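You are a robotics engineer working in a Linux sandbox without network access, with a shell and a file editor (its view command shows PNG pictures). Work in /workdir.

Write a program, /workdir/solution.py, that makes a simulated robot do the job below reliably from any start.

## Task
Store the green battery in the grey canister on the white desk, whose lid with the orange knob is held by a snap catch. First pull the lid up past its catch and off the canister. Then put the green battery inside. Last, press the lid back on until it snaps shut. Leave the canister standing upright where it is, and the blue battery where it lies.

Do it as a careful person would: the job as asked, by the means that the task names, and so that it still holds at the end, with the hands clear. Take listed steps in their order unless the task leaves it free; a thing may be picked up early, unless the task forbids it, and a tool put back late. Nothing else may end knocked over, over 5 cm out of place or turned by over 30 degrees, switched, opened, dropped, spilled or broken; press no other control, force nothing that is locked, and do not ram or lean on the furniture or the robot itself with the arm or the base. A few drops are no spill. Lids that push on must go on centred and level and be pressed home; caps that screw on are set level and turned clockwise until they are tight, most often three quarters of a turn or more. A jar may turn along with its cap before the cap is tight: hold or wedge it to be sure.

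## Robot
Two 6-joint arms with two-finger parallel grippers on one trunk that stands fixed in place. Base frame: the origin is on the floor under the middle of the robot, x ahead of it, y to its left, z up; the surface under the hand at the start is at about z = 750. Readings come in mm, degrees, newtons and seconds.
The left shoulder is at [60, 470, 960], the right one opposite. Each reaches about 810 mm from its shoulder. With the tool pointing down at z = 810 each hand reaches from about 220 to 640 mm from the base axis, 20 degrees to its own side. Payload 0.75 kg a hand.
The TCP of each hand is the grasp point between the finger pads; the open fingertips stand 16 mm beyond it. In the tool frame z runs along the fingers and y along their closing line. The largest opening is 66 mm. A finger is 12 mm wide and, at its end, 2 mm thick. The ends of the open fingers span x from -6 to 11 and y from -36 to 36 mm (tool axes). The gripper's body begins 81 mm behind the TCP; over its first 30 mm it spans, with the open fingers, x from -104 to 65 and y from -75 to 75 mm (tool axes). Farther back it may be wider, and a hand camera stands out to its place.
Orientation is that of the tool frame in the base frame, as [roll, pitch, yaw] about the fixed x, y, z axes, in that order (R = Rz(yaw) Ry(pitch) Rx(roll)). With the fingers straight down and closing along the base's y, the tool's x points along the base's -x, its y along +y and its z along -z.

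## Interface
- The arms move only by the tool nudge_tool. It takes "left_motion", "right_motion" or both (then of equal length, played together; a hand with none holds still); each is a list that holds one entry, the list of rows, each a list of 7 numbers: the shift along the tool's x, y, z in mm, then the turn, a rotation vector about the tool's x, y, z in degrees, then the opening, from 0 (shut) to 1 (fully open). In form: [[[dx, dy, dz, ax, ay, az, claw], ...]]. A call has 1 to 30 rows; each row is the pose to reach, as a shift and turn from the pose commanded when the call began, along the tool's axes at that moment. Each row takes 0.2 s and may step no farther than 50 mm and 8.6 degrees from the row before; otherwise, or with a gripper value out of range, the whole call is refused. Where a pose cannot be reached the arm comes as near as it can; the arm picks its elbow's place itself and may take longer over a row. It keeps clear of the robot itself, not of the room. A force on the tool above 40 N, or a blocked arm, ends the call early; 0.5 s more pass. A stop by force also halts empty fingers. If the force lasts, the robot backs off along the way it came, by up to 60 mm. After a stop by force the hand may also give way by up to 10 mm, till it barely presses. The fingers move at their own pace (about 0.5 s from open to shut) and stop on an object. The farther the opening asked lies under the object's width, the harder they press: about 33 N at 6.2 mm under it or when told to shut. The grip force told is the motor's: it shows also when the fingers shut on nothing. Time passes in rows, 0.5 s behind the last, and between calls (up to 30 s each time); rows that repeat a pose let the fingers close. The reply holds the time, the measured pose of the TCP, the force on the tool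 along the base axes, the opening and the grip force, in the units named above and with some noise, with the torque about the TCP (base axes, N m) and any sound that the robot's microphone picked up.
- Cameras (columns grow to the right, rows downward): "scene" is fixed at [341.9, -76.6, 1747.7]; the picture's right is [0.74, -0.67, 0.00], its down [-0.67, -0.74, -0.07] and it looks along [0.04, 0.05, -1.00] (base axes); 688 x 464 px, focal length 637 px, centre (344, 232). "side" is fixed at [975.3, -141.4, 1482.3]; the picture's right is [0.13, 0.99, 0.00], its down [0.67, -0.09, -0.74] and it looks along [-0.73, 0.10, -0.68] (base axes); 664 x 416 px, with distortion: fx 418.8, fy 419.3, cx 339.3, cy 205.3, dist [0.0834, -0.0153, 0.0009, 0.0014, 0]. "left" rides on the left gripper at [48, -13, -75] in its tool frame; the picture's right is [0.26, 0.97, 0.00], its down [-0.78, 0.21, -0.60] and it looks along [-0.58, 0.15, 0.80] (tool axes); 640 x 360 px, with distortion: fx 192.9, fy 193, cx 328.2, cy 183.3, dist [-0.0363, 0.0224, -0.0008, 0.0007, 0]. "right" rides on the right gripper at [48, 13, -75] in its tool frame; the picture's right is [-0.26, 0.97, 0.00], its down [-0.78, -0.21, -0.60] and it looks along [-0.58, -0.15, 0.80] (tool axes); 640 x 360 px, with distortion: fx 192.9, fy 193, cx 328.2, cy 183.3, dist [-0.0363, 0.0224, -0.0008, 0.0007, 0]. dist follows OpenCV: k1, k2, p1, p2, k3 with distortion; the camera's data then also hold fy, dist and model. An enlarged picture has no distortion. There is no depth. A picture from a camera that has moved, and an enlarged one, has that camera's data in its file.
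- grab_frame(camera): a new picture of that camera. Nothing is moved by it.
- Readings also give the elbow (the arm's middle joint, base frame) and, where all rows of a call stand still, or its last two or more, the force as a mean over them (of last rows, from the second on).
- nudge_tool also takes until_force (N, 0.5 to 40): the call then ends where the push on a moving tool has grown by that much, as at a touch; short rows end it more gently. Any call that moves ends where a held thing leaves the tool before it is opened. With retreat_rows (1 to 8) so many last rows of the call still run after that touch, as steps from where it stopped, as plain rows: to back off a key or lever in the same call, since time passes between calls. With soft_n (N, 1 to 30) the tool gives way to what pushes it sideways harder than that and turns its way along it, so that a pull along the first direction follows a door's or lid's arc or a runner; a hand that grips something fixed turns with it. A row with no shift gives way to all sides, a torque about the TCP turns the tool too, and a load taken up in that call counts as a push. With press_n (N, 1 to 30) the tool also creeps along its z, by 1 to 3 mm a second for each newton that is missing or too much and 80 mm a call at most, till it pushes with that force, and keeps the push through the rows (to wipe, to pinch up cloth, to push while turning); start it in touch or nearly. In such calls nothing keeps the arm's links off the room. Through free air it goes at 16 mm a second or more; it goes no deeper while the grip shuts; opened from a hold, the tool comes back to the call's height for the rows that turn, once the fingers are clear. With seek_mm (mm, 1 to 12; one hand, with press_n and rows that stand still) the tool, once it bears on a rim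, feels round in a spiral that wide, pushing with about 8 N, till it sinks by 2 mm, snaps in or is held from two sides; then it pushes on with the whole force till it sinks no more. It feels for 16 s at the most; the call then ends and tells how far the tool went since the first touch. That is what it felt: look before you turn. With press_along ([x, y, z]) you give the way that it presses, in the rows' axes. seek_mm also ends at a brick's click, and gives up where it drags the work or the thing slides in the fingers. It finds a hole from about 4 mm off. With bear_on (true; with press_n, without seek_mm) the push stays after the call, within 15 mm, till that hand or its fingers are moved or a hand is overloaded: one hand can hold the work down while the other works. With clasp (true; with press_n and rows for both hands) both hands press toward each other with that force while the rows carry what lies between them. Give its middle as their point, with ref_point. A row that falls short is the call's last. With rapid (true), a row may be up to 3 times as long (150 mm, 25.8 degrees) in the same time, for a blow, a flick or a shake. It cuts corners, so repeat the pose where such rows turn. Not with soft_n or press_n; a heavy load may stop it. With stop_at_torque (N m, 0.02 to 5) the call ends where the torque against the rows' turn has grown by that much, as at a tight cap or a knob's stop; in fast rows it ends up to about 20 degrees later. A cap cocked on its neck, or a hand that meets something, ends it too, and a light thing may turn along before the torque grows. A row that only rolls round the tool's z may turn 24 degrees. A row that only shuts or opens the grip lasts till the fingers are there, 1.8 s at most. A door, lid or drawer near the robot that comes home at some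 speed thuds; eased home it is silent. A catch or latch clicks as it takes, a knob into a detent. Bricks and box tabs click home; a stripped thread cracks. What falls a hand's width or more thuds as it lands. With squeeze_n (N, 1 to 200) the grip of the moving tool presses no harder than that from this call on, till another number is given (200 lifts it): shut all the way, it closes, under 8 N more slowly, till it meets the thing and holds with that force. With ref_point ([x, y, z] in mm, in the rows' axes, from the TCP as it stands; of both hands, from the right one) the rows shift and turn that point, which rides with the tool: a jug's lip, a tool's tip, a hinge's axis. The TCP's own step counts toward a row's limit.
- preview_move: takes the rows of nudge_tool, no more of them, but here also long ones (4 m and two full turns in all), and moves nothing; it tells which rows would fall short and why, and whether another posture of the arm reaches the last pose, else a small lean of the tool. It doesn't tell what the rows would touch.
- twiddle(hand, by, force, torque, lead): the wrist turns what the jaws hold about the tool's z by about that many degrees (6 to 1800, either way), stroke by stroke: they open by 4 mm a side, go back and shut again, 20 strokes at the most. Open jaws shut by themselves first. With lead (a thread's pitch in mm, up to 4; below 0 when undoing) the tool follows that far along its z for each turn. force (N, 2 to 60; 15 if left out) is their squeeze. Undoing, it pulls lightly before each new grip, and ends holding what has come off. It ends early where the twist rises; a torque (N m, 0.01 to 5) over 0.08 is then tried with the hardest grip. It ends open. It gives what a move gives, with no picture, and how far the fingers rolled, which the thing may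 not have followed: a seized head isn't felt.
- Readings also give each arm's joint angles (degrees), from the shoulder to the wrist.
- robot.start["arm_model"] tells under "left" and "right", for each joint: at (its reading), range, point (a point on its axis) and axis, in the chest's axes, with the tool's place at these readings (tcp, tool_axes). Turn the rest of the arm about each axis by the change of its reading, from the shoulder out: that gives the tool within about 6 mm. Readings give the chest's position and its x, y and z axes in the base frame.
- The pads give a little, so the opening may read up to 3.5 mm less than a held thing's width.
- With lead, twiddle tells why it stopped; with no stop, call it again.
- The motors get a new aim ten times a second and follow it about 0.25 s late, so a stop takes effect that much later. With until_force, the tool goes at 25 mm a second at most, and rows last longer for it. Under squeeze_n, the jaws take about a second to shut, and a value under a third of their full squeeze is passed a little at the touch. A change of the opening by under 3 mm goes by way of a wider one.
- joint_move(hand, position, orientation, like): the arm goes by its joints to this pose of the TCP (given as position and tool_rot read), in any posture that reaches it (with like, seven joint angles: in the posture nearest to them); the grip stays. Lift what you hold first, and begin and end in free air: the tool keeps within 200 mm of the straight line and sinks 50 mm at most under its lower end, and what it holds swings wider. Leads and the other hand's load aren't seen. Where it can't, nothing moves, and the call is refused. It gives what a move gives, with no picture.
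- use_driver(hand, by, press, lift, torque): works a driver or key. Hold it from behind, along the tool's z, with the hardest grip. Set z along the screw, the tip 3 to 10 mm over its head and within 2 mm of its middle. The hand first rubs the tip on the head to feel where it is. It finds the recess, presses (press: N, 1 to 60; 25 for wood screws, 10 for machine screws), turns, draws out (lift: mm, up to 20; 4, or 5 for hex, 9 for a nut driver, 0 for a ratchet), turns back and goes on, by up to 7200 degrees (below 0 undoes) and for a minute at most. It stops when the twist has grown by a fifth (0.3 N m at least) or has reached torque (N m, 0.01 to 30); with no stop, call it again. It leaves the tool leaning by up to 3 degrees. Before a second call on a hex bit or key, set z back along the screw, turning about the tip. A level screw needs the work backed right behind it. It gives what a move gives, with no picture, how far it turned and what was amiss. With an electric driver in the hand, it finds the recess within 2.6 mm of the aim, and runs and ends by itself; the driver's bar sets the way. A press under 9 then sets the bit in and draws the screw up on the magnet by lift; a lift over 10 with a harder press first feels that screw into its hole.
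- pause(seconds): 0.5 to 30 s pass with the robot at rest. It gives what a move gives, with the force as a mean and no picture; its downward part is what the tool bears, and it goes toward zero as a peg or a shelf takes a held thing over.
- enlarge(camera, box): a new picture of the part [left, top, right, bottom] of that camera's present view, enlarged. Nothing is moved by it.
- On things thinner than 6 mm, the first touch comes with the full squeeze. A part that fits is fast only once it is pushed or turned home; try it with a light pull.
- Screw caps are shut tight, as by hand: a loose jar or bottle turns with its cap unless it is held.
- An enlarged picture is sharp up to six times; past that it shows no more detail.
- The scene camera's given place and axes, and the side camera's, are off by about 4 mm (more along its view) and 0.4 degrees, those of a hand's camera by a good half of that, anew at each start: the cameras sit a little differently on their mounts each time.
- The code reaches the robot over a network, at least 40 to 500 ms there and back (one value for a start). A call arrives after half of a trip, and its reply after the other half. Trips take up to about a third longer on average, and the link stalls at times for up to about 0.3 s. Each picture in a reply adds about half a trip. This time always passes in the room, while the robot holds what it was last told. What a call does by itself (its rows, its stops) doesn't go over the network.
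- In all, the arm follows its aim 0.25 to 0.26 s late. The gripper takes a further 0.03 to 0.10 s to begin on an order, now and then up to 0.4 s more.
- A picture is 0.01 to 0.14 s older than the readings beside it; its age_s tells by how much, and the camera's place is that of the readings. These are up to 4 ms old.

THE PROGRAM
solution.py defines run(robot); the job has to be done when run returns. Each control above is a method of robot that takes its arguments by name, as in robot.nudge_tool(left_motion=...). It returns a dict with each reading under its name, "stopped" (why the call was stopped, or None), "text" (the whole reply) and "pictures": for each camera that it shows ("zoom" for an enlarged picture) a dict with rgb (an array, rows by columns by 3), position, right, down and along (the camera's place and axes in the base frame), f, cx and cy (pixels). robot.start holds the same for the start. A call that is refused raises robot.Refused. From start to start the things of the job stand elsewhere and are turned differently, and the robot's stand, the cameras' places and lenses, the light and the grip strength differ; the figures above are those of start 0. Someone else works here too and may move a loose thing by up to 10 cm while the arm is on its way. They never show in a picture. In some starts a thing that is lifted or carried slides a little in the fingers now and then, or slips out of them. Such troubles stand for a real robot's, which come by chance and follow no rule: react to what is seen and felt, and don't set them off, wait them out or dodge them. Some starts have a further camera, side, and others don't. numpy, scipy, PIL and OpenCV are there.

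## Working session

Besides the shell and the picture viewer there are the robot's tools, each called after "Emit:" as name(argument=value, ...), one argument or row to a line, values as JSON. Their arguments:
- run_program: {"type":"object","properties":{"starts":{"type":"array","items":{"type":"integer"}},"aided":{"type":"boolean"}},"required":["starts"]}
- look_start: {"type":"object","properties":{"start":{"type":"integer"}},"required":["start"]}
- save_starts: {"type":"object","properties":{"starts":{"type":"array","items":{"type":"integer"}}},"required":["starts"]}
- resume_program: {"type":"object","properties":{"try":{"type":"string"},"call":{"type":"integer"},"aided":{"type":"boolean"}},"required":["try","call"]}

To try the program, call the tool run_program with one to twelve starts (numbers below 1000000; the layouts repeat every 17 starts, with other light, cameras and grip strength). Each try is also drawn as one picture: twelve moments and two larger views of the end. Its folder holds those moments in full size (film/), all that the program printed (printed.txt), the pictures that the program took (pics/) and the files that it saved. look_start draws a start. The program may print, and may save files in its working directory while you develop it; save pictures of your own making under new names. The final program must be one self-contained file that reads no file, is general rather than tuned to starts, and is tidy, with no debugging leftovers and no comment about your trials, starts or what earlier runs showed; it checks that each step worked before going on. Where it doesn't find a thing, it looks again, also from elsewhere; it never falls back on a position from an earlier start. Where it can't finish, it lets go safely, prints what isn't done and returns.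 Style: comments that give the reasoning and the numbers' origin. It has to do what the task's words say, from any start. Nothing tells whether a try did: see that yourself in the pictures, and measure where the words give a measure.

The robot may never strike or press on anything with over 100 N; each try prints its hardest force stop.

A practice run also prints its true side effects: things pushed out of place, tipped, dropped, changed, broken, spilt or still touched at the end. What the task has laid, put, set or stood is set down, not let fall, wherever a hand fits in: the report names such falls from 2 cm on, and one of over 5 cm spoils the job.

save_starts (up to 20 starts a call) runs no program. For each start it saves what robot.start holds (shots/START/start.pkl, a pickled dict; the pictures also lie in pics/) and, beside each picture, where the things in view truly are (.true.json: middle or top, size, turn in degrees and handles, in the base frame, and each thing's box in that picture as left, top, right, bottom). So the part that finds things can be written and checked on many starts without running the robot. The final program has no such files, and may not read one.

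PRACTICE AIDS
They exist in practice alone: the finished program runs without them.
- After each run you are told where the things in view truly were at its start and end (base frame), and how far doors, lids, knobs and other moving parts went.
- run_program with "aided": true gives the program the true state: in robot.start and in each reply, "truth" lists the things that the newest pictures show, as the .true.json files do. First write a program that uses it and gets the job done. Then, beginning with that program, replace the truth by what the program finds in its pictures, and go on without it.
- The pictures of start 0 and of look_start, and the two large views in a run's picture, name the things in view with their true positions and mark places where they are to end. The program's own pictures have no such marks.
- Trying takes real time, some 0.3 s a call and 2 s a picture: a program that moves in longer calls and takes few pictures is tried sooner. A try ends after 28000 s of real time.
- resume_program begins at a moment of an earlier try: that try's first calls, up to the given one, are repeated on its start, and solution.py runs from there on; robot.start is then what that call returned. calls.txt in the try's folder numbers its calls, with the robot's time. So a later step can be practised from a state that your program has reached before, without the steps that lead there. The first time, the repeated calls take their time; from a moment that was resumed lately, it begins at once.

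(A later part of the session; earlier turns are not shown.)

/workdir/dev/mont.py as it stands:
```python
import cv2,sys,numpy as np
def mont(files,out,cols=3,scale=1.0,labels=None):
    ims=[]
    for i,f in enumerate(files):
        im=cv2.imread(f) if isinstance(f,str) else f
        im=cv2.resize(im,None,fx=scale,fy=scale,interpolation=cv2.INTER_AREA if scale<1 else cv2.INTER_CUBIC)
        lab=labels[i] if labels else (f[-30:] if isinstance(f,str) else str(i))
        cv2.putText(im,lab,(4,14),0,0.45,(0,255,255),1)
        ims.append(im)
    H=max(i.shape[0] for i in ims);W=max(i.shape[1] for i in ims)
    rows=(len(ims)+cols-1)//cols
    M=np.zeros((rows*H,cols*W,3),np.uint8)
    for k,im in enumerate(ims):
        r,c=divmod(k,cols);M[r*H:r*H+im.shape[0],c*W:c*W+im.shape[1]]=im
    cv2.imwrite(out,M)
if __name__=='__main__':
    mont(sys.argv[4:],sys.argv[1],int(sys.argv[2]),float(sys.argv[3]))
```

```bash
cd /workdir; ls runs/046_start549014/pics | grep png | tail -32 | tr '\n' ' '; python3 dev/mont.py /tmp/m.png 3 0.7 runs/046_start549014/pics/133_zoom.png runs/046_start549014/pics/139_zoom.png runs/046_start549014/pics/140_zoom.png; ls runs/046_start552015/pics | grep png | tr '\n' ' '; sed -n 100,150p runs/046_start552015/calls.txt | tr '\n' ';'
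```

```text
116_zoom.png 119_zoom.png 120_zoom.png 121_zoom.png 123_zoom.png 125_zoom.png 133_zoom.png 137_scene.png 138_zoom.png 139_zoom.png 140_zoom.png 141_scene.png 142_side.png 143_scene.png 144_zoom.png 145_zoom.png 146_zoom.png 148_zoom.png 149_zoom.png 150_zoom.png 153_zoom.png 155_zoom.png 156_right.png 157_zoom.png 159_zoom.png 167_zoom.png 171_zoom.png 173_zoom.png 174_zoom.png 176_zoom.png 188_zoom.png 195_zoom.png 000_left.png 000_right.png 000_scene.png 000_side.png 006_scene.png 007_zoom.png 008_scene.png 009_scene.png 011_right.png 014_zoom.png 015_right.png 016_zoom.png 018_zoom.png 026_zoom.png 030_zoom.png 032_zoom.png 033_zoom.png 035_zoom.png 038_zoom.png 055_scene.png 056_zoom.png 057_zoom.png 058_zoom.png 059_scene.png 063_zoom.png 064_right.png 065_zoom.png 067_zoom.png 078_zoom.png 081_zoom.png 082_zoom.png 083_zoom.png 085_zoom.png 087_zoom.png 095_zoom.png 098_scene.png 099_zoom.png 100_zoom.png 101_zoom.png 104_zoom.png 105_zoom.png 106_zoom.png 108_zoom.png 111_zoom.png 112_right.png 113_zoom.png 115_zoom.png 119_zoom.png 123_zoom.png 130_scene.png 131_side.png 133_right.png 135_right.png 138_right.png 140_right.png 141_zoom.png 142_zoom.png 146_left.png 148_left.png 151_left.png 153_left.png 155_scene.png 156_side.png 158_right.png 160_right.png 163_right.png 165_right.png 166_zoom.png 167_zoom.png 171_left.png 173_left.png 175_left.png 177_left.png 180_scene.png 181_side.png 183_right.png 185_right.png 187_right.png 190_right.png 191_zoom.png 192_zoom.png 195_left.png 197_left.png 200_left.png 202_left.png 204_scene.png 205_side.png 207_right.png 209_right.png 211_right.png 213_right.png 214_zoom.png 215_zoom.png 219_left.png 221_left.png 223_left.png 225_left.png 228_scene.png 229_side.png 231_right.png 233_right.png 235_right.png 237_right.png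 238_zoom.png 239_zoom.png 243_left.png 245_left.png 247_left.png 249_left.png 252_scene.png 253_side.png 255_right.png 257_right.png 259_right.png 261_right.png 262_zoom.png 263_zoom.png 267_left.png 269_left.png 271_left.png 273_left.png 276_scene.png 277_side.png 279_right.png 281_right.png 283_right.png 285_right.png 286_zoom.png 287_zoom.png 291_left.png 293_left.png 295_left.png 297_left.png 100 118.3 s nudge_tool;101 119.5 s nudge_tool;102 119.5 s enlarge;103 121.8 s nudge_tool;104 124.2 s nudge_tool;105 124.2 s enlarge;106 127.6 s nudge_tool;107 128.3 s joint_move;108 130.9 s nudge_tool;109 135.7 s nudge_tool;110 135.8 s grab_frame;111 135.9 s grab_frame;112 138.9 s nudge_tool;113 139.0 s grab_frame;114 141.2 s nudge_tool;115 141.3 s grab_frame;116 145.9 s nudge_tool;117 145.9 s grab_frame;118 148.2 s nudge_tool;119 148.2 s grab_frame;120 148.3 s enlarge;121 148.4 s enlarge;122 154.2 s nudge_tool;123 157.3 s nudge_tool;124 157.3 s grab_frame;125 159.7 s nudge_tool;126 159.7 s grab_frame;127 164.2 s nudge_tool;128 164.3 s grab_frame;129 166.5 s nudge_tool;130 166.6 s grab_frame;131 172.3 s nudge_tool;132 172.3 s grab_frame;133 172.4 s grab_frame;134 175.5 s nudge_tool;135 175.6 s grab_frame;136 177.8 s nudge_tool;137 177.9 s grab_frame;138 182.4 s nudge_tool;139 182.4 s grab_frame;140 184.7 s nudge_tool;141 184.7 s grab_frame;142 184.8 s enlarge;143 184.9 s enlarge;144 190.7 s nudge_tool;145 193.7 s nudge_tool;146 193.7 s grab_frame;147 196.0 s nudge_tool;148 196.0 s grab_frame;149 200.6 s nudge_tool;150 200.6 s grab_frame;
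```

View /tmp/m.png

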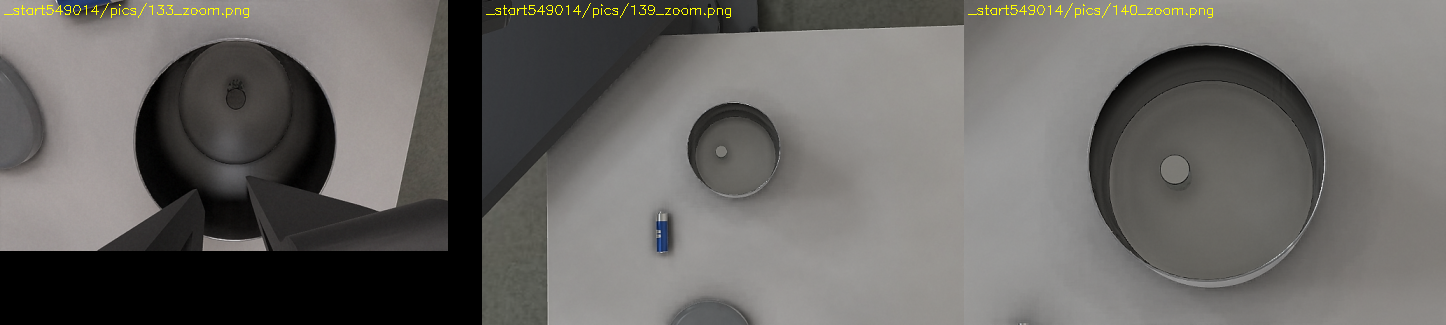

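```bash
cd /workdir; P=runs/046_start552015/pics; python3 dev/mont.py /tmp/m.png 3 0.7 $P/119_zoom.png $P/123_zoom.png $P/130_scene.png $P/131_side.png $P/133_right.png $P/141_zoom.png; cat src/2_arm.py
```

```text
# ---------------------------------------------------------------- the arms

class Arm:
    """One arm: its kinematics, its commanded pose and its camera.

    Joints are (base, shoulder, elbow, forearm roll, wrist pitch, wrist roll),
    signed as the right arm reads them.  Poses handed in and out are the tool's
    true ones as far as known: `skew` turns the axes as read into the true axes.
    """

    # A joint stays stuck until its command leads it by about this much, and
    # shoulder and elbow hang lower by about so many degrees a metre of lever;
    # both from comparing commands with readings in free air.
    FRICTION = np.array([0.08, 0.95, 0.25, 0.12, 0.2, 0.12])
    SAG = np.array([2.6, 1.4])
    CARGO = {"lid": [(point, 13) for point in lathe([(45, 11)], 12)],     # balls that cover a held thing
             "battery": [(UP * z, 10) for z in (-17, 0, 17)]}

    def __init__(self, robot, side, sounds):
        self.robot, self.side, self.sounds = robot, side, sounds
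        model = robot.start["arm_model"][side]
        joints = np.array(model["point"])
        self.shoulder = joints[1] + np.round(robot.start["chest position"])
        self.upper, self.fore = length(joints[3] - joints[1]), length(joints[5] - joints[3])
        self.hand = length(model["tcp"] - joints[5])
        upper = joints[3] - joints[1]
        outward = unit((joints[5] - joints[1]) * [1, 1, 0])
        self.kink = heading([upper[2], upper @ outward]) - model["at"][1]   # the upper arm is cranked
        self.limits = np.delete(model["range"], 2, axis=0).T      # the third of the seven joints is fixed
        mirror = -1 if side == "left" else 1
        self.signs = np.array([mirror, 1, 1, mirror, 1, mirror])
        self.rest = self.signs * [70.0, -25, 108, 0, 97, 0]     # folded over the robot, out of the cameras' way

        self.skew = np.eye(3)
        self.read(robot.start)
        self.claw = self.opening / OPEN
        self.camera = Camera(robot, side)
        self.mount = self.reading.inverse() @ camera_pose(self.camera.first)
        self.mount_error, self.mount_share = np.zeros(3), 0.5
        self.cargo, self.held = None, None    # what the fingers hold, and its pose in the tool frame
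        self.command = self.reading           # rows count from the commanded pose, which no reading tells
        self.aim = self.joints
        self.lead, self.trim = np.zeros(6), np.zeros(6)
        self.resting = self.balls(self.rest)

    # Kinematics

    def links(self, q):
        """Elbow, wrist and tool pose, as they would be read at joints q."""
        base = about_z(q[0])
        elbow = self.shoulder + base @ about_y(q[1] + self.kink)[:, 2] * self.upper
        forearm = base @ about_y(q[1] + q[2])
        wrist = elbow + forearm[:, 2] * self.fore
        R = forearm @ about_z(q[3]) @ about_y(q[4]) @ about_z(q[5])
        return elbow, wrist, Pose(wrist + R[:, 2] * self.hand, R)

    def pose_at(self, q):
        return self.links(q)[2] @ Pose(np.zeros(3), self.skew)

    def postures(self, read):
        """Both sets of joints, elbow up, at which the tool reads as this pose."""
        wrist = read.p - read.axis * self.hand - self.shoulder
        cosine = (wrist @ wrist - self.upper ** 2 - self.fore ** 2) / (2 * self.upper * self.fore)
        bend = np.arccos(np.clip(cosine, -1, 1))
        rise = heading([self.upper + self.fore * np.cos(bend), self.fore * np.sin(bend)])
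        arm = [heading(wrist), angle_between(UP, wrist) - rise - self.kink, np.degrees(bend) + self.kink]
        rest = (about_z(arm[0]) @ about_y(arm[1] + arm[2])).T @ read.R
        roll, pitch, twist = heading(rest[:, 2]), angle_between(UP, rest[:, 2]), heading([-rest[2, 0], rest[2, 1]])
        return [np.r_[arm, roll, pitch, twist], np.r_[arm, wrap(roll + 180), -pitch, wrap(twist + 180)]]

    def solve(self, pose, near=(0, 0, 0, 0, 80, 0)):
        """Joints for a true pose, with the wrist as nearly as may be as in `near`.

        The readings are truest with the wrist bent down, hence the default.
        """
        return min(self.postures(Pose(pose.p, pose.R @ self.skew.T)),
                   key=lambda q: length((q - near)[3:] * [1, 1, 0.3]))

    def slack(self, pose):
        """How much farther the arm could stretch at this pose."""
        return self.upper + self.fore - length(pose.p - pose.R @ self.skew[2] * self.hand - self.shoulder)

    def least_lean(self, place, slack):
        """How far the fingers must lean outward to get to `place` with that much reach to spare."""
        leans = (lean for lean in range(0, 42, 2) if self.slack(Pose(place, self.outward(place, lean))) > slack)
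        return next(leans, 42)

    def outward(self, place, lean=0.0):
        return leaning(heading(place - self.shoulder), lean)

    def allows(self, q, spare=5.0):
        """Plans keep `spare` degrees off the joints' ends, for corrections and for feeling down."""
        return bool(np.all((q >= self.limits[0] + spare) & (q <= self.limits[1] - spare)))

    def balls(self, q, opening=None):
        """Balls (x, y, z, radius) that cover forearm, gripper and load at joints q."""
        elbow, wrist, read = self.links(q)
        half = (opening or self.claw * OPEN or self.opening) / 2
        tool = [(3, side * (half + 1 + 0.27 * back), TIP_Z - back, 4 + 0.37 * back)
                for side in (-1, 1) for back in (6, 20, 38, 60)]
        tool += [(3, y, -86, 23) for y in (-60, -30, 0, 30, 60)]          # finger rail
        tool += [(51, self.mount.p[1], -79, 14), (-78, 0, -125, 36)]      # the two camera housings
        tool += [(0, 0, z, 38) for z in (-125, -165, -200)]               # motor and wrist
        if self.cargo:
            tool += [(*self.held.apply(point), radius) for point, radius in self.CARGO[self.cargo]]
        tool = np.array(tool, float)
        tool[:, :3] = Pose(read.p, read.R @ self.skew).apply(tool[:, :3])
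        return np.vstack([tool, np.c_[np.linspace(elbow, wrist, 8), np.full(8, 36)]])

    # Readings

    def read(self, reply):
        axes = Rotation.from_euler("xyz", reply[self.side + "_tool_rot"], degrees=True).as_matrix()
        self.reading = Pose(reply[self.side + "_position"], axes)
        # The pose is told more finely than the joint angles, which only pick the posture.
        told = np.delete(reply[self.side + "_joint angles"], 2) * self.signs
        self.joints = min(self.postures(self.reading), key=lambda q: length(wrap(q - told)))
        self.opening = reply[self.side + "_grip_width"]
        self.force = np.array(reply[self.side + "_wrist_force"])
        if reply.get("heard"):
            self.sounds.append(str(reply["heard"]))

    @property
    def pose(self):
        return Pose(self.reading.p, self.reading.R @ self.skew)

    # Moving

    def drive(self, q):
        """The pose to command so that the joints come to rest at q."""
        # The lead swings over to the new side within a quarter of its own width.
        self.lead = np.clip(self.lead + 4 * (q - self.aim), -self.FRICTION, self.FRICTION)
        self.aim = q
        elbow, wrist, tool = self.links(q)
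        weight = (wrist + tool.p) / 2
        outward = about_z(q[0])[:, 0]
        sag = self.SAG * [(weight - self.shoulder) @ outward, (weight - elbow) @ outward] / 1000
        return self.links(q + self.lead + self.trim - np.r_[0, sag, 0, 0, 0])[2]

    def resync(self):
        """Command the present pose outright, so that the commanded pose is known and nothing is pressed."""
        self.aim, self.lead, self.trim = self.joints, np.zeros(6), np.zeros(6)
        self.command = self.drive(self.joints)
        try:
            self.read(self.robot.joint_move(
                hand=self.side, position=self.command.p.tolist(),
                orientation=Rotation.from_matrix(self.command.R).as_euler("xyz", degrees=True).tolist(),
                like=np.insert(self.joints * self.signs, 2, 0).tolist()))
        except self.robot.Refused:
            pass      # the arm rests near its command anyhow, and `settle` takes up the rest

    def send(self, commands):
        """Play commanded poses, one a row, with rows put in where a step would be too long."""
        poses = []
        for before, after in zip([self.command] + commands, commands):
            shift, spin = after.p - before.p, turn_vector(after.R @ before.R.T)
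            count = int(max(length(shift) / 48, length(spin) / 8.3)) + 1
            poses += [Pose(before.p + shift * t, turn(spin * t) @ before.R) for t in np.arange(1, count + 1) / count]
        for first in range(0, len(poses), 30):
            batch = poses[first:first + 30]
            steps = [self.command.inverse() @ pose for pose in batch]
            rows = [[*step.p.tolist(), *turn_vector(step.R).tolist(), float(self.claw)] for step in steps]
            reply = self.robot.nudge_tool(**{self.side + "_motion": [rows]})
            self.command = batch[-1]
            self.read(reply)
            fault = reply["stopped"] or next((reply[key] for key in reply if "out of reach" in key), None)
            if self.cargo and self.opening < 6:       # both things are at least twice as wide
                fault, self.cargo = f"the {self.cargo} slipped out of the fingers", None
            if fault:
                self.resync()
                raise Trouble(f"the {self.side} arm's move ended early: {fault}")

    def sweep(self, stations):
        """Go through these joint sets in free air, starting and ending gently."""
        stations = np.array([self.aim, *stations])
        # At most about 30 mm or 6 degrees a row, as each joint carries the tool.
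        effort = np.r_[0, np.cumsum(np.abs(np.diff(stations, axis=0) / [3, 3, 4, 8, 6, 8]).max(1) + 1e-6)]
        count = int(1.3 * effort[-1]) + 2
        eased = effort[-1] * (1 - np.cos(np.pi * np.arange(1, count + 1) / count)) / 2
        self.trim = np.zeros(6)
        self.send([self.drive(np.array([np.interp(t, effort, joint) for joint in stations.T])) for t in eased])

    def slide(self, goal, step=8.0):
        """Go to `goal` in a straight line, `step` mm a row."""
        if self.slack(goal) < 1 or not self.allows(self.solve(goal, self.aim), 1.5):
            raise Trouble(f"the {self.side} arm does not reach {np.round(goal.p)}")
        start = self.pose_at(self.aim)
        shift, spin = goal.p - start.p, turn_vector(goal.R @ start.R.T)
        count = int(max(length(shift) / step, length(spin) / 3)) + 1
        self.send([self.drive(self.solve(Pose(start.p + shift * t, turn(spin * t) @ start.R), self.aim))
                   for t in np.arange(1, count + 1) / count])

    def settle(self, goal, point, within, rounds=6):
        """Trim the command until the tool's `point` reads `within` (sideways, up) mm of where `goal` has it."""
        def error(q):
            pose = self.pose_at(q)
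            return np.r_[goal.apply(point) - pose.apply(point), turn_vector(goal.R @ pose.R.T)]

        for left in range(rounds, -1, -1):
            miss = error(self.joints)
            if length(miss[:2]) < within[0] and abs(miss[2]) < within[1] and length(miss[3:5]) < 1.2:
                return True
            if not left or length(miss[:3]) > 25:     # so far off, something is in the way
                return False
            slope = np.column_stack([(miss - error(self.joints + 0.01 * e)) / 0.01 for e in np.eye(6)])
            change = np.linalg.solve(slope.T @ slope + 0.1 * np.eye(6), slope.T @ miss)
            if abs(change[1]) < 0.5:                  # too little for the sticky shoulder: the others make up for it
                slope[:, 1] = 0
                change = np.linalg.solve(slope.T @ slope + 0.1 * np.eye(6), slope.T @ miss)
            self.trim += 0.8 * change
            self.lead = np.clip(self.lead + change, -self.FRICTION, self.FRICTION)
            self.send([self.drive(self.aim)])

    def ease_off(self):
        """Aim at where the joints are; their lead stays, so the tool stops pressing but does not pull."""
        self.aim = self.joints
        self.send([self.drive(self.joints)])

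    def grip(self, opening):
        """Set the fingers; the rows that stand still outlast their delay and travel."""
        self.claw = opening / OPEN
        self.send([self.command] * 2)

    def take(self, cargo, pose, widths):
        """Shut the fingers on the thing at `pose` and check by their opening that it is there."""
        self.grip(0)
        if not widths[0] < self.opening < widths[1]:
            raise Trouble(f"the fingers shut to {self.opening} mm, not on the {cargo}")
        self.cargo, self.held = cargo, self.pose.inverse() @ pose

    def release(self, opening):
        self.cargo = None
        self.grip(opening)

    def touch_down(self, goal, point, margin):
        """Lower the tool until the desk bears it, which is expected within `margin` of `goal`, and ease off.

        A stretched arm gives way by a millimetre a newton, so there the touch shows
        as the tool staying behind; a folded arm is stiff, and there it shows as force.
        The shoulder may stick for up to 7 mm, so an early touch needs more to be believed.
        """
        self.slide(goal.shifted(UP * margin), 5)
        friction = self.force[2]
        self.settle(goal.shifted(UP * margin), point, (1.5, 1.2), 3)
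        for height in np.arange(margin - 5, -margin - 10, -2.5):
            self.slide(goal.shifted(UP * height), 3)
            above = self.pose.p[2] - goal.p[2]
            if above - height > np.interp(above, (0, 4), (3, 9)) or self.force[2] - friction > 7:
                self.resync()
                return
        raise Trouble(f"the {self.side} hand feels no desk at {np.round(goal.p)}")

    def set_down(self, goal, opening):
        """Let the desk take the cargo over, let go, and tell where it lies."""
        self.touch_down(goal, self.held.p, 15)
        self.release(opening)
        return self.pose @ self.held

    # The hand's camera

    def look(self, points=None):
        """A picture, enlarged round these points, with the camera's true place and the fingers left out."""
        picture = self.camera.shoot(points, self.pose @ self.mount)
        view = View(picture, self.pose @ self.mount.shifted(self.mount_error))
        for side in (-1, 1):
            wedge = [finger_section(side, self.opening, back, margin) for back, margin in ((-1, 1), (42, 1.5), (58, 9))]
            view.hide(self.pose.apply(np.vstack(wedge[:2])))
            view.hide(self.pose.apply(np.vstack(wedge[1:])))
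        return view

    def calibrate(self):
        """Find how the camera sits on its mount from the fingers, when they are wide open.

        They show best against the white desk, so the clearest view so far counts.
        """
        if self.claw < 1:
            return
        corners = np.vstack([finger_section(side, OPEN, back, 4) for side in (-1, 1) for back in (-6, 25)])
        picture = self.camera.shoot(corners, self.mount)
        fingers, share = fit_outline(View(picture, self.mount), fingers_outline, Pose(np.zeros(3)), 4.0, 0.001)
        if share > self.mount_share:
            self.mount_error, self.mount_share = -fingers.p, share

    def level(self, seen, axis):
        """A thing whose true axis is known shows the hand's own tilt; correct the hand and the thing."""
        pose = self.pose
        back = swing(seen.axis, axis)
        skew = self.reading.R.T @ back @ pose.R
        if length(turn_vector(skew)) > 15:            # the data sheet says mostly 2 to 6
            raise Trouble(f"the thing under the {self.side} hand does not lie level")
        self.skew = skew
        return Pose(pose.p + back @ (seen.p - pose.p), swing(UP, axis))
```

View /tmp/m.png

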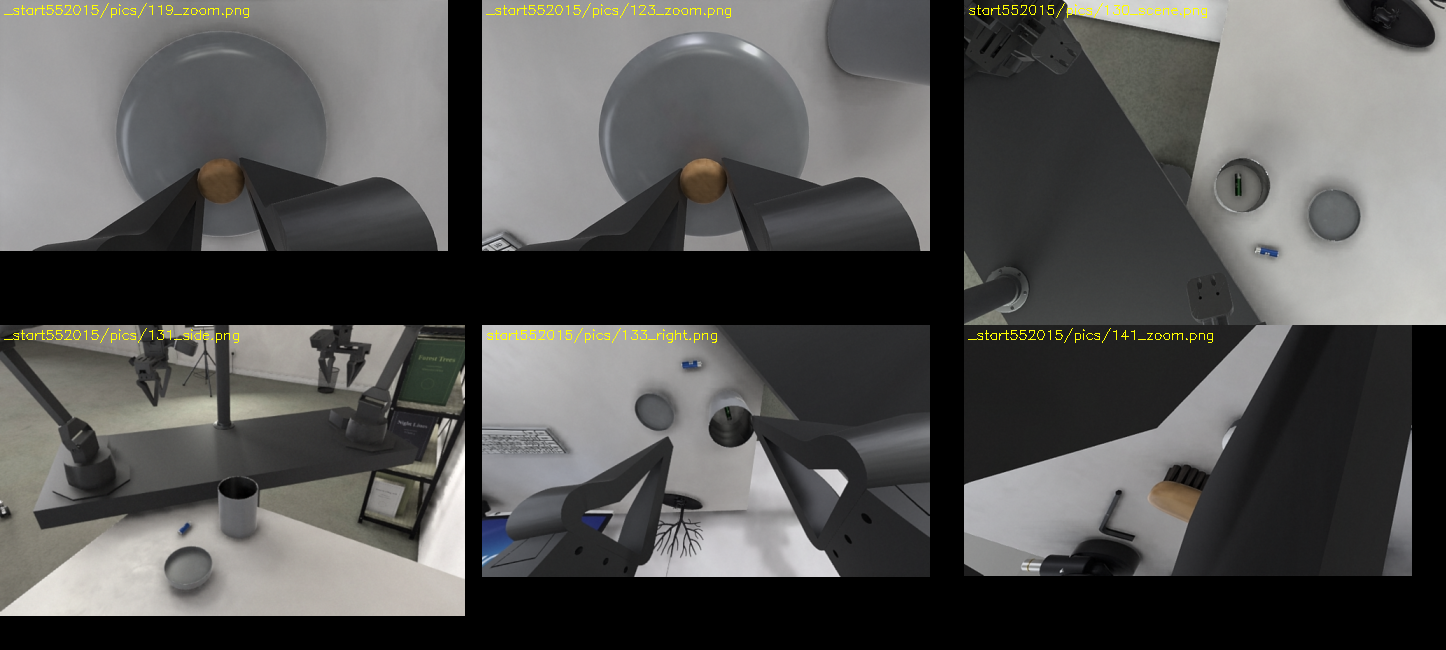

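```bash
cd /workdir; echo total $(ls runs | wc -l); echo lid slips; grep -l "lid slipped" runs/*/printed.txt | tr '\n' ' '; echo; echo battery slips; grep -l "battery slipped" runs/*/printed.txt | wc -l; cat src/3_plan.py
```

```text
total 289
lid slips
runs/012_start15/printed.txt runs/012_start4/printed.txt runs/027_start1/printed.txt runs/032_start123/printed.txt runs/040_start135008/printed.txt runs/040_start149010/printed.txt runs/041_start219020/printed.txt runs/043_start300107/printed.txt runs/046_start552015/printed.txt 
battery slips
20
# ---------------------------------------------------------------- planning

PLATE_X, PLATE_Z = 183.0, 835.0           # front edge and top of the plate that the arms stand on
KNOB_GRIP = np.array([2.5, 0.0, 7.5])     # the knob's widest part here leaves the tips 4 mm over the lid
DEEPEST = 66.0                            # the TCP under the rim; rail and hand camera meet the rim at 71
LONGEST_FALL = 44.0                       # of the battery's middle, well under 50; its lower end falls less far

# Reach to spare.  In a nearly straight arm the joints' friction reads as a force of
# 16 N over the sine of the elbow's bend, and 40 N stop the move; these give 25 and 37 N.
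EASY_SLACK, LEAST_SLACK = 38.0, 15.0


class Desk:
    """A map of the bare desk: the largest light, plain area round some places known to be on it."""

    CELL = 4.0

    def __init__(self, scene, hand, places):
        self.places = [at_height(place, DESK_Z) for place in places]
        self.points, pixels = scene.level_grid(np.mean(self.places, axis=0), 420, self.CELL)
        # A hand's camera fills in where the scene camera's view ends.  It may point
        # 4 degrees off, which is 30 mm on the desk right under it, and more farther out.
        filled = (self.room_in(self.bare(hand)) > 30) & (length((self.points - hand.pose.p)[..., :2]) < 450)
        self.room = self.room_in(np.where(scene.shows(pixels), self.bare(scene), filled))

    def bare(self, view):
        pixels = view.project(self.points)
        shade = np.log(sample(cv2.GaussianBlur(view.rgb.mean(2), (0, 0), 2.0), pixels) + 20)
        near = np.min([length(self.points - place) for place in self.places], axis=0) < 160
        light = shade > np.percentile(shade[near], 80) - 0.45         # shadows pass, the floor does not
        plain = light & (np.hypot(*np.gradient(shade)) < 0.017) & view.shows(pixels)
        labels, _ = ndimage.label(ndimage.binary_opening(plain, iterations=5))
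        return self.within_edges(labels == 1 + np.bincount(labels[near], minlength=2)[1:].argmax(), view)

    def within_edges(self, area, view):
        """Cut the area off along its long straight borders: against a white wall the desk's edge may fade out."""
        contours = cv2.findContours(area.astype(np.uint8), cv2.RETR_LIST, cv2.CHAIN_APPROX_NONE)[0]
        for contour in contours:
            columns, rows = cv2.approxPolyDP(contour, 2.0, True)[:, 0].T
            corners = self.points[rows, columns]
            for a, b in zip(corners, np.roll(corners, -1, axis=0)):
                outward = unit(np.cross(UP, b - a))
                seen = view.shows(view.project((a + b) / 2 + outward * 16))   # or the border is only the view's
                if length(b - a) > 150 and seen and all((place - a) @ outward < 0 for place in self.places):
                    area = area & ((self.points - a) @ outward < 2 * self.CELL)
        return area

    def room_in(self, area):
        return self.CELL * ndimage.distance_transform_edt(np.pad(area, 1))[1:-1, 1:-1]

    def spots(self, least):
        """Places, 24 mm apart, with at least that much bare desk all round, and how much they have.

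        The map is surest near the things, so only the ground there counts.
        """
        points, room = self.points[::6, ::6], self.room[::6, ::6]
        good = (room >= least) & (length(points - np.mean(self.places, axis=0)) < 300)
        return list(zip(points[good], room[good]))

    def room_at(self, place):
        column, row = np.clip((place - self.points[0, 0])[:2] / self.CELL + 0.5, 0, len(self.room) - 1).astype(int)
        return self.room[row, column]

    def rule_out(self, place):
        self.room = np.minimum(self.room, self.room_in(length((self.points - place)[..., :2]) > LID_RADIUS))


def gaps_to_post(balls, middle, radius, top):
    """Distance of each ball from an upright cylinder on the desk."""
    beside, above = length(balls[:, :2] - middle[:2]) - radius, balls[:, 2] - top
    outside = np.hypot(np.maximum(beside, 0), np.maximum(above, 0))
    return outside + np.minimum(np.maximum(beside, above), 0) - balls[:, 3]


def short_of(value, wanted):
    return max(0.0, wanted - value)


def knob_grip(arm, place, lean):
    """The tool pose that holds the knob of a level lid at `place`."""
    return pose_with(KNOB_GRIP, place + UP * KNOB_Z, arm.outward(place, lean))


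def lid_lean(arm, places):
    """The lean at which the arm can hold the lid 50 mm higher than the rim over all these places."""
    return max(arm.least_lean(at_height(place, RIM_Z + 50 + KNOB_Z + KNOB_GRIP[2]), EASY_SLACK) for place in places)


def lid_slack(arm, places):
    """The reach that the arm has to spare at that lean, with the lid as high as it is carried."""
    lean = lid_lean(arm, places)
    return min(arm.slack(knob_grip(arm, at_height(place, RIM_Z + 40), lean)) for place in places)


def carrying_lid(arm, place, axis=UP):
    """The tool pose that has the lid at `place` with that axis, however it sits in the fingers."""
    R = arm.outward(place)
    return pose_with(arm.held.p, place, swing(UP, axis) @ swing(R @ arm.held.axis, UP) @ R)


def plunge(arm, rim, depth):
    """The tool pose, as upright as the reach lets it be, with the TCP that far inside the canister."""
    lean = arm.least_lean(rim - UP * depth, np.interp(depth, (-70, DEEPEST), (EASY_SLACK, LEAST_SLACK + 3)))
    depth = min(depth, DEEPEST - 60 * np.tan(np.radians(lean)))       # leaning lowers the hand camera
    return pose_with(np.array([1.0, 0.0, -depth]), rim, arm.outward(rim, lean))


class CellGrip:
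    """A grip on a lying battery, with the fingers leaning toward `yaw`, which is `slant` off its axis.

    The gripper is wider than the canister and cannot reach its floor.  So the
    usual grip is across one end: when the fingers are upright, the battery
    points down and its free end gets as near to the floor as it can.  The
    closing fingers straighten out a slant of up to 30 degrees.  A grip from
    end to end only serves to fetch the battery from an awkward place.
    """

    KINDS = list(itertools.product((0, -10, 10, -20, 20, -30, 30, 90, -70, 70), range(0, 61, 4)))   # slant, lean

    def __init__(self, arm, yaw, slant, lean):
        self.arm, self.yaw, self.slant, self.lean = arm, yaw, slant, lean
        self.R = leaning(yaw, lean)
        self.end_to_end = abs(slant) > 45
        self.opening = 63 if self.end_to_end else 28 + 0.3 * abs(slant)       # about 7 mm to spare on either side
        # The fingers' lowest corner is on the desk: a battery held 2 mm nearer to the
        # tips gets squeezed out.  Its end stands out behind their rear edge, which
        # slopes by 12.4 degrees.
        edge = np.array([TIP_X[1], 0, TIP_Z]) - about_y(-12.4)[:, 2] * CELL_RADIUS / np.cos(np.radians(lean + 12.4))
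        behind = 17 if self.end_to_end else 3 + 0.14 * abs(slant)
        self.middle = edge - about_y(lean)[:, 0] * (CELL_LENGTH / 2 - behind)

    def at(self, place):
        """The tool pose that has the battery's middle at `place`."""
        return pose_with(self.middle, place, self.R)

    def depth_of(self, held):
        """How far a battery, at that pose in the tool, has its axis from the fingers' lowest corner."""
        offset = held.p - [TIP_X[1], 0, TIP_Z]
        return -(offset - held.axis * (offset @ held.axis)) @ about_y(self.lean)[:, 2]

    def unlike(self, other):
        """The angle between two grips, up to 60, which also stands for the other arm."""
        return min(length(turn_vector(self.R @ other.R.T)), 60) if self.arm is other.arm else 60


class Room:
    """Where things were last seen, and the moves that keep clear of them."""

    def __init__(self, arms):
        self.arms = arms
        self.desk = None
        self.can = None                   # the middle of its rim
        self.lid = self.green = self.blue = None
        self.missed = []                  # grips that did not get the battery; a retry goes another way
        self.relays = 0                   # how often it has been laid elsewhere for a better grip

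    def other(self, arm):
        return self.arms[arm is self.arms[0]]

    def nearer_arm(self):
        return min(self.arms, key=lambda arm: length(self.can - arm.shoulder))

    def shift_surroundings(self, offset):
        """An arm that finds the green battery a little off would find the things round it as far off."""
        offset = at_height(offset, 0)
        self.can, self.lid = self.can + offset, self.lid.shifted(offset)
        self.blue = self.blue and self.blue.shifted(offset)

    def clearance(self, balls, other):
        """Distance of each of an arm's balls from the things, the robot's plate and the other arm's balls."""
        posts = []
        if self.can is not None:
            posts.append((self.can, CAN_RADIUS, RIM_Z))
        if self.lid:
            posts += [(self.lid.p, LID_RADIUS, self.lid.p[2] + 24), (self.lid.p, 11, self.lid.p[2] + LID_HEIGHT)]
        if self.blue:
            posts.append((self.blue.p, 32, CELL_Z + CELL_RADIUS))
        plate = np.hypot(np.maximum(balls[:, 0] - PLATE_X, 0), np.maximum(balls[:, 2] - PLATE_Z, 0))
        apart = (length(balls[:, None, :3] - other[:, :3]) - other[:, 3]).min(1)
        return np.min([np.minimum(plate, apart) - balls[:, 3]] + [gaps_to_post(balls, *post) for post in posts], axis=0)

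    def way(self, arm, goal):
        """Stations to the joints `goal`, with the hand raised at either end where that helps.

        The moving tool trails by some 20 mm and a load may swing down, so nearness
        costs until the gap is about 70 mm.
        """
        other = self.other(arm).balls(self.other(arm).aim)

        def gaps(q):
            balls = arm.balls(q)
            return np.minimum(self.clearance(balls, other), balls[:, 2] - balls[:, 3] - DESK_Z)

        def nearness(a, b):
            steps = np.abs((b - a) / [2, 2, 3, 5, 5, 8]).max()        # of about 20 mm
            along = np.array([gaps(q) for q in np.linspace(a, b, int(steps) + 2)])
            return steps * np.exp(-along / 15).sum(1).mean() if along.min() > least else np.inf

        def raised(end):
            """By the shoulder alone, which any reach allows; or the canister's height up, or up and back."""
            pose = arm.pose_at(end)
            lifts = [pose.shifted(UP * 140), pose.shifted((UP - pose.axis) * 80)]
            stations = [end - rise * np.eye(6)[1] for rise in (0, 8, 16, 26)]
            stations += filter(arm.allows, [arm.solve(lift, end) for lift in lifts if arm.slack(lift) > EASY_SLACK])
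            return [(q, 0.01 * np.abs(q - end).max() + nearness(end, q)) for q in stations]

        least = min(gaps(arm.aim).min() - 4, gaps(goal).min() - 4, 12)
        pairs = itertools.product(raised(arm.aim), raised(goal))
        return cheapest([(first + nearness(a, b) + last, [a, b, goal]) for (a, first), (b, last) in pairs],
                        f"there is no clear way for the {arm.side} arm")

    def gap(self, arm, pose, opening):
        return self.clearance(arm.balls(arm.solve(pose), opening), self.other(arm).resting).min()

    def strain(self, arm, pose, opening=OPEN):
        """How awkward it is to come down on this pose from 40 mm above; infinite where it can't be done.

        The weights make each shortfall comparable with a millimetre of the battery's fall.
        """
        poses = [pose, pose.shifted(UP * 40)]
        slack = min(map(arm.slack, poses))
        if slack < LEAST_SLACK:
            return np.inf
        joints = [arm.solve(pose) for pose in poses]
        if not all(map(arm.allows, joints)) or np.abs(joints[0] - joints[1]).max() > 40:
            return np.inf
        gap = min(self.gap(arm, pose, opening) for pose in poses)
        if gap < 3:
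            return np.inf
        bend = min(abs(q[4]) for q in joints)         # a straight wrist has to spin to make small turns
        under_wrist = self.desk.room_at(pose.p - pose.axis * arm.hand)    # over bare desk nothing is in its way
        return (0.3 * short_of(slack, EASY_SLACK) + 0.25 * short_of(gap, 30) + 2 * short_of(gap, 12)
                + 0.25 * short_of(bend, 20) + 0.02 * short_of(under_wrist, 80))

    def fall(self, grip):
        """How far the battery's middle would drop in the canister."""
        if grip.end_to_end:
            return np.inf
        inside = self.can[2] - plunge(grip.arm, self.can, DEEPEST).apply(grip.middle)[2]
        return RIM_Z - inside - FLOOR_Z - CELL_RADIUS

    def cell_grip(self, present=None, loyalty=0.0):
        """The cost and the best of the grips on the green battery; a degree off the `present` one costs `loyalty`.

        A first relay costs a little more than the longest fall that is wanted, each further one much more.
        """
        def bias(grip):
            like_missed = sum(short_of(grip.unlike(old), 25) for old in self.missed)
            return loyalty * grip.unlike(present or grip) + 0.6 * like_missed

        return self.best_grip(self.green, CellGrip.KINDS, LONGEST_FALL + 8 + 40 * self.relays, bias)

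    def best_grip(self, cell, kinds, relay_cost=np.inf, bias=lambda grip: 0.0):
        best = np.inf, None
        for (slant, lean), arm, sign in itertools.product(kinds, self.arms, (-1, 1)):
            grip = CellGrip(arm, heading(sign * cell.axis) + slant, slant, lean)
            cost = self.strain(arm, grip.at(cell.p), grip.opening)
            cost += 0.3 * min(abs(slant), 100 - abs(slant)) + 0.2 * abs(lean - 40)
            if cost < best[0]:
                fall = self.fall(grip)
                cost += min(fall + max(0.0, fall - LONGEST_FALL), relay_cost) + bias(grip)
                best = min(best, (cost, grip), key=lambda choice: choice[0])
        return best

    def cell_spot(self, grip):
        """The tool pose, if any, that lays the held battery where a grip for a shorter fall can be had."""
        arm, best = grip.arm, (np.inf, None)
        for (spot, room), turned in itertools.product(self.desk.spots(50)[::2], range(-80, 81, 20)):
            place, yaw = at_height(spot, CELL_Z), heading(spot - arm.shoulder) + turned
            pose = CellGrip(arm, yaw, grip.slant, grip.lean).at(place)
            cost = self.strain(arm, pose) + 0.02 * length(place - self.green.p) + 0.1 * short_of(room, 90)
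            if cost < best[0]:
                laid = Pose(place, about_z(yaw + 90 * grip.end_to_end) @ about_y(90))
                more, second = self.best_grip(laid, [(0, 28), (0, 40)])
                if cost + more < best[0] and self.fall(second) < self.fall(grip) - 5:
                    best = cost + more, pose
        return best[1]

    def lid_spot(self, arms):
        """An arm and a free spot for the lid, if any: near the canister and out of the way to the green battery."""
        grip = self.cell_grip()[1]
        reaching = grip.arm.balls(grip.arm.solve(grip.at(self.green.p))) if grip else np.array([[*self.green.p, 30]])
        best = np.inf, None
        for arm, (spot, room) in itertools.product(arms, self.desk.spots(LID_RADIUS + 14)):
            lean, slack = lid_lean(arm, [self.can, spot]), lid_slack(arm, [self.can, spot])
            apart = min(gaps_to_post(reaching, spot, LID_RADIUS, DESK_Z + LID_HEIGHT).min(),
                        length(spot - self.green.p) - LID_RADIUS - CELL_LENGTH / 2)
            if slack > LEAST_SLACK and apart > 15:
                cost = self.strain(arm, knob_grip(arm, spot, lean)) + 0.4 * lean + 0.02 * length(spot - self.can)
                cost += short_of(slack, EASY_SLACK) + 0.15 * short_of(room, 110) + 0.2 * short_of(apart, 60)
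                if self.blue:                         # the lid is better not carried over it
                    cost += 0.05 * short_of(length((np.linspace(spot, self.can) - self.blue.p)[:, :2]).min(), 90)
                best = min(best, (cost, (arm, spot)), key=lambda choice: choice[0])
        return best[1]


def cheapest(choices, complaint):
    cost, choice = min(choices, key=lambda pair: pair[0], default=(np.inf, None))
    if cost == np.inf:
        raise Trouble(complaint)
    return choice
```

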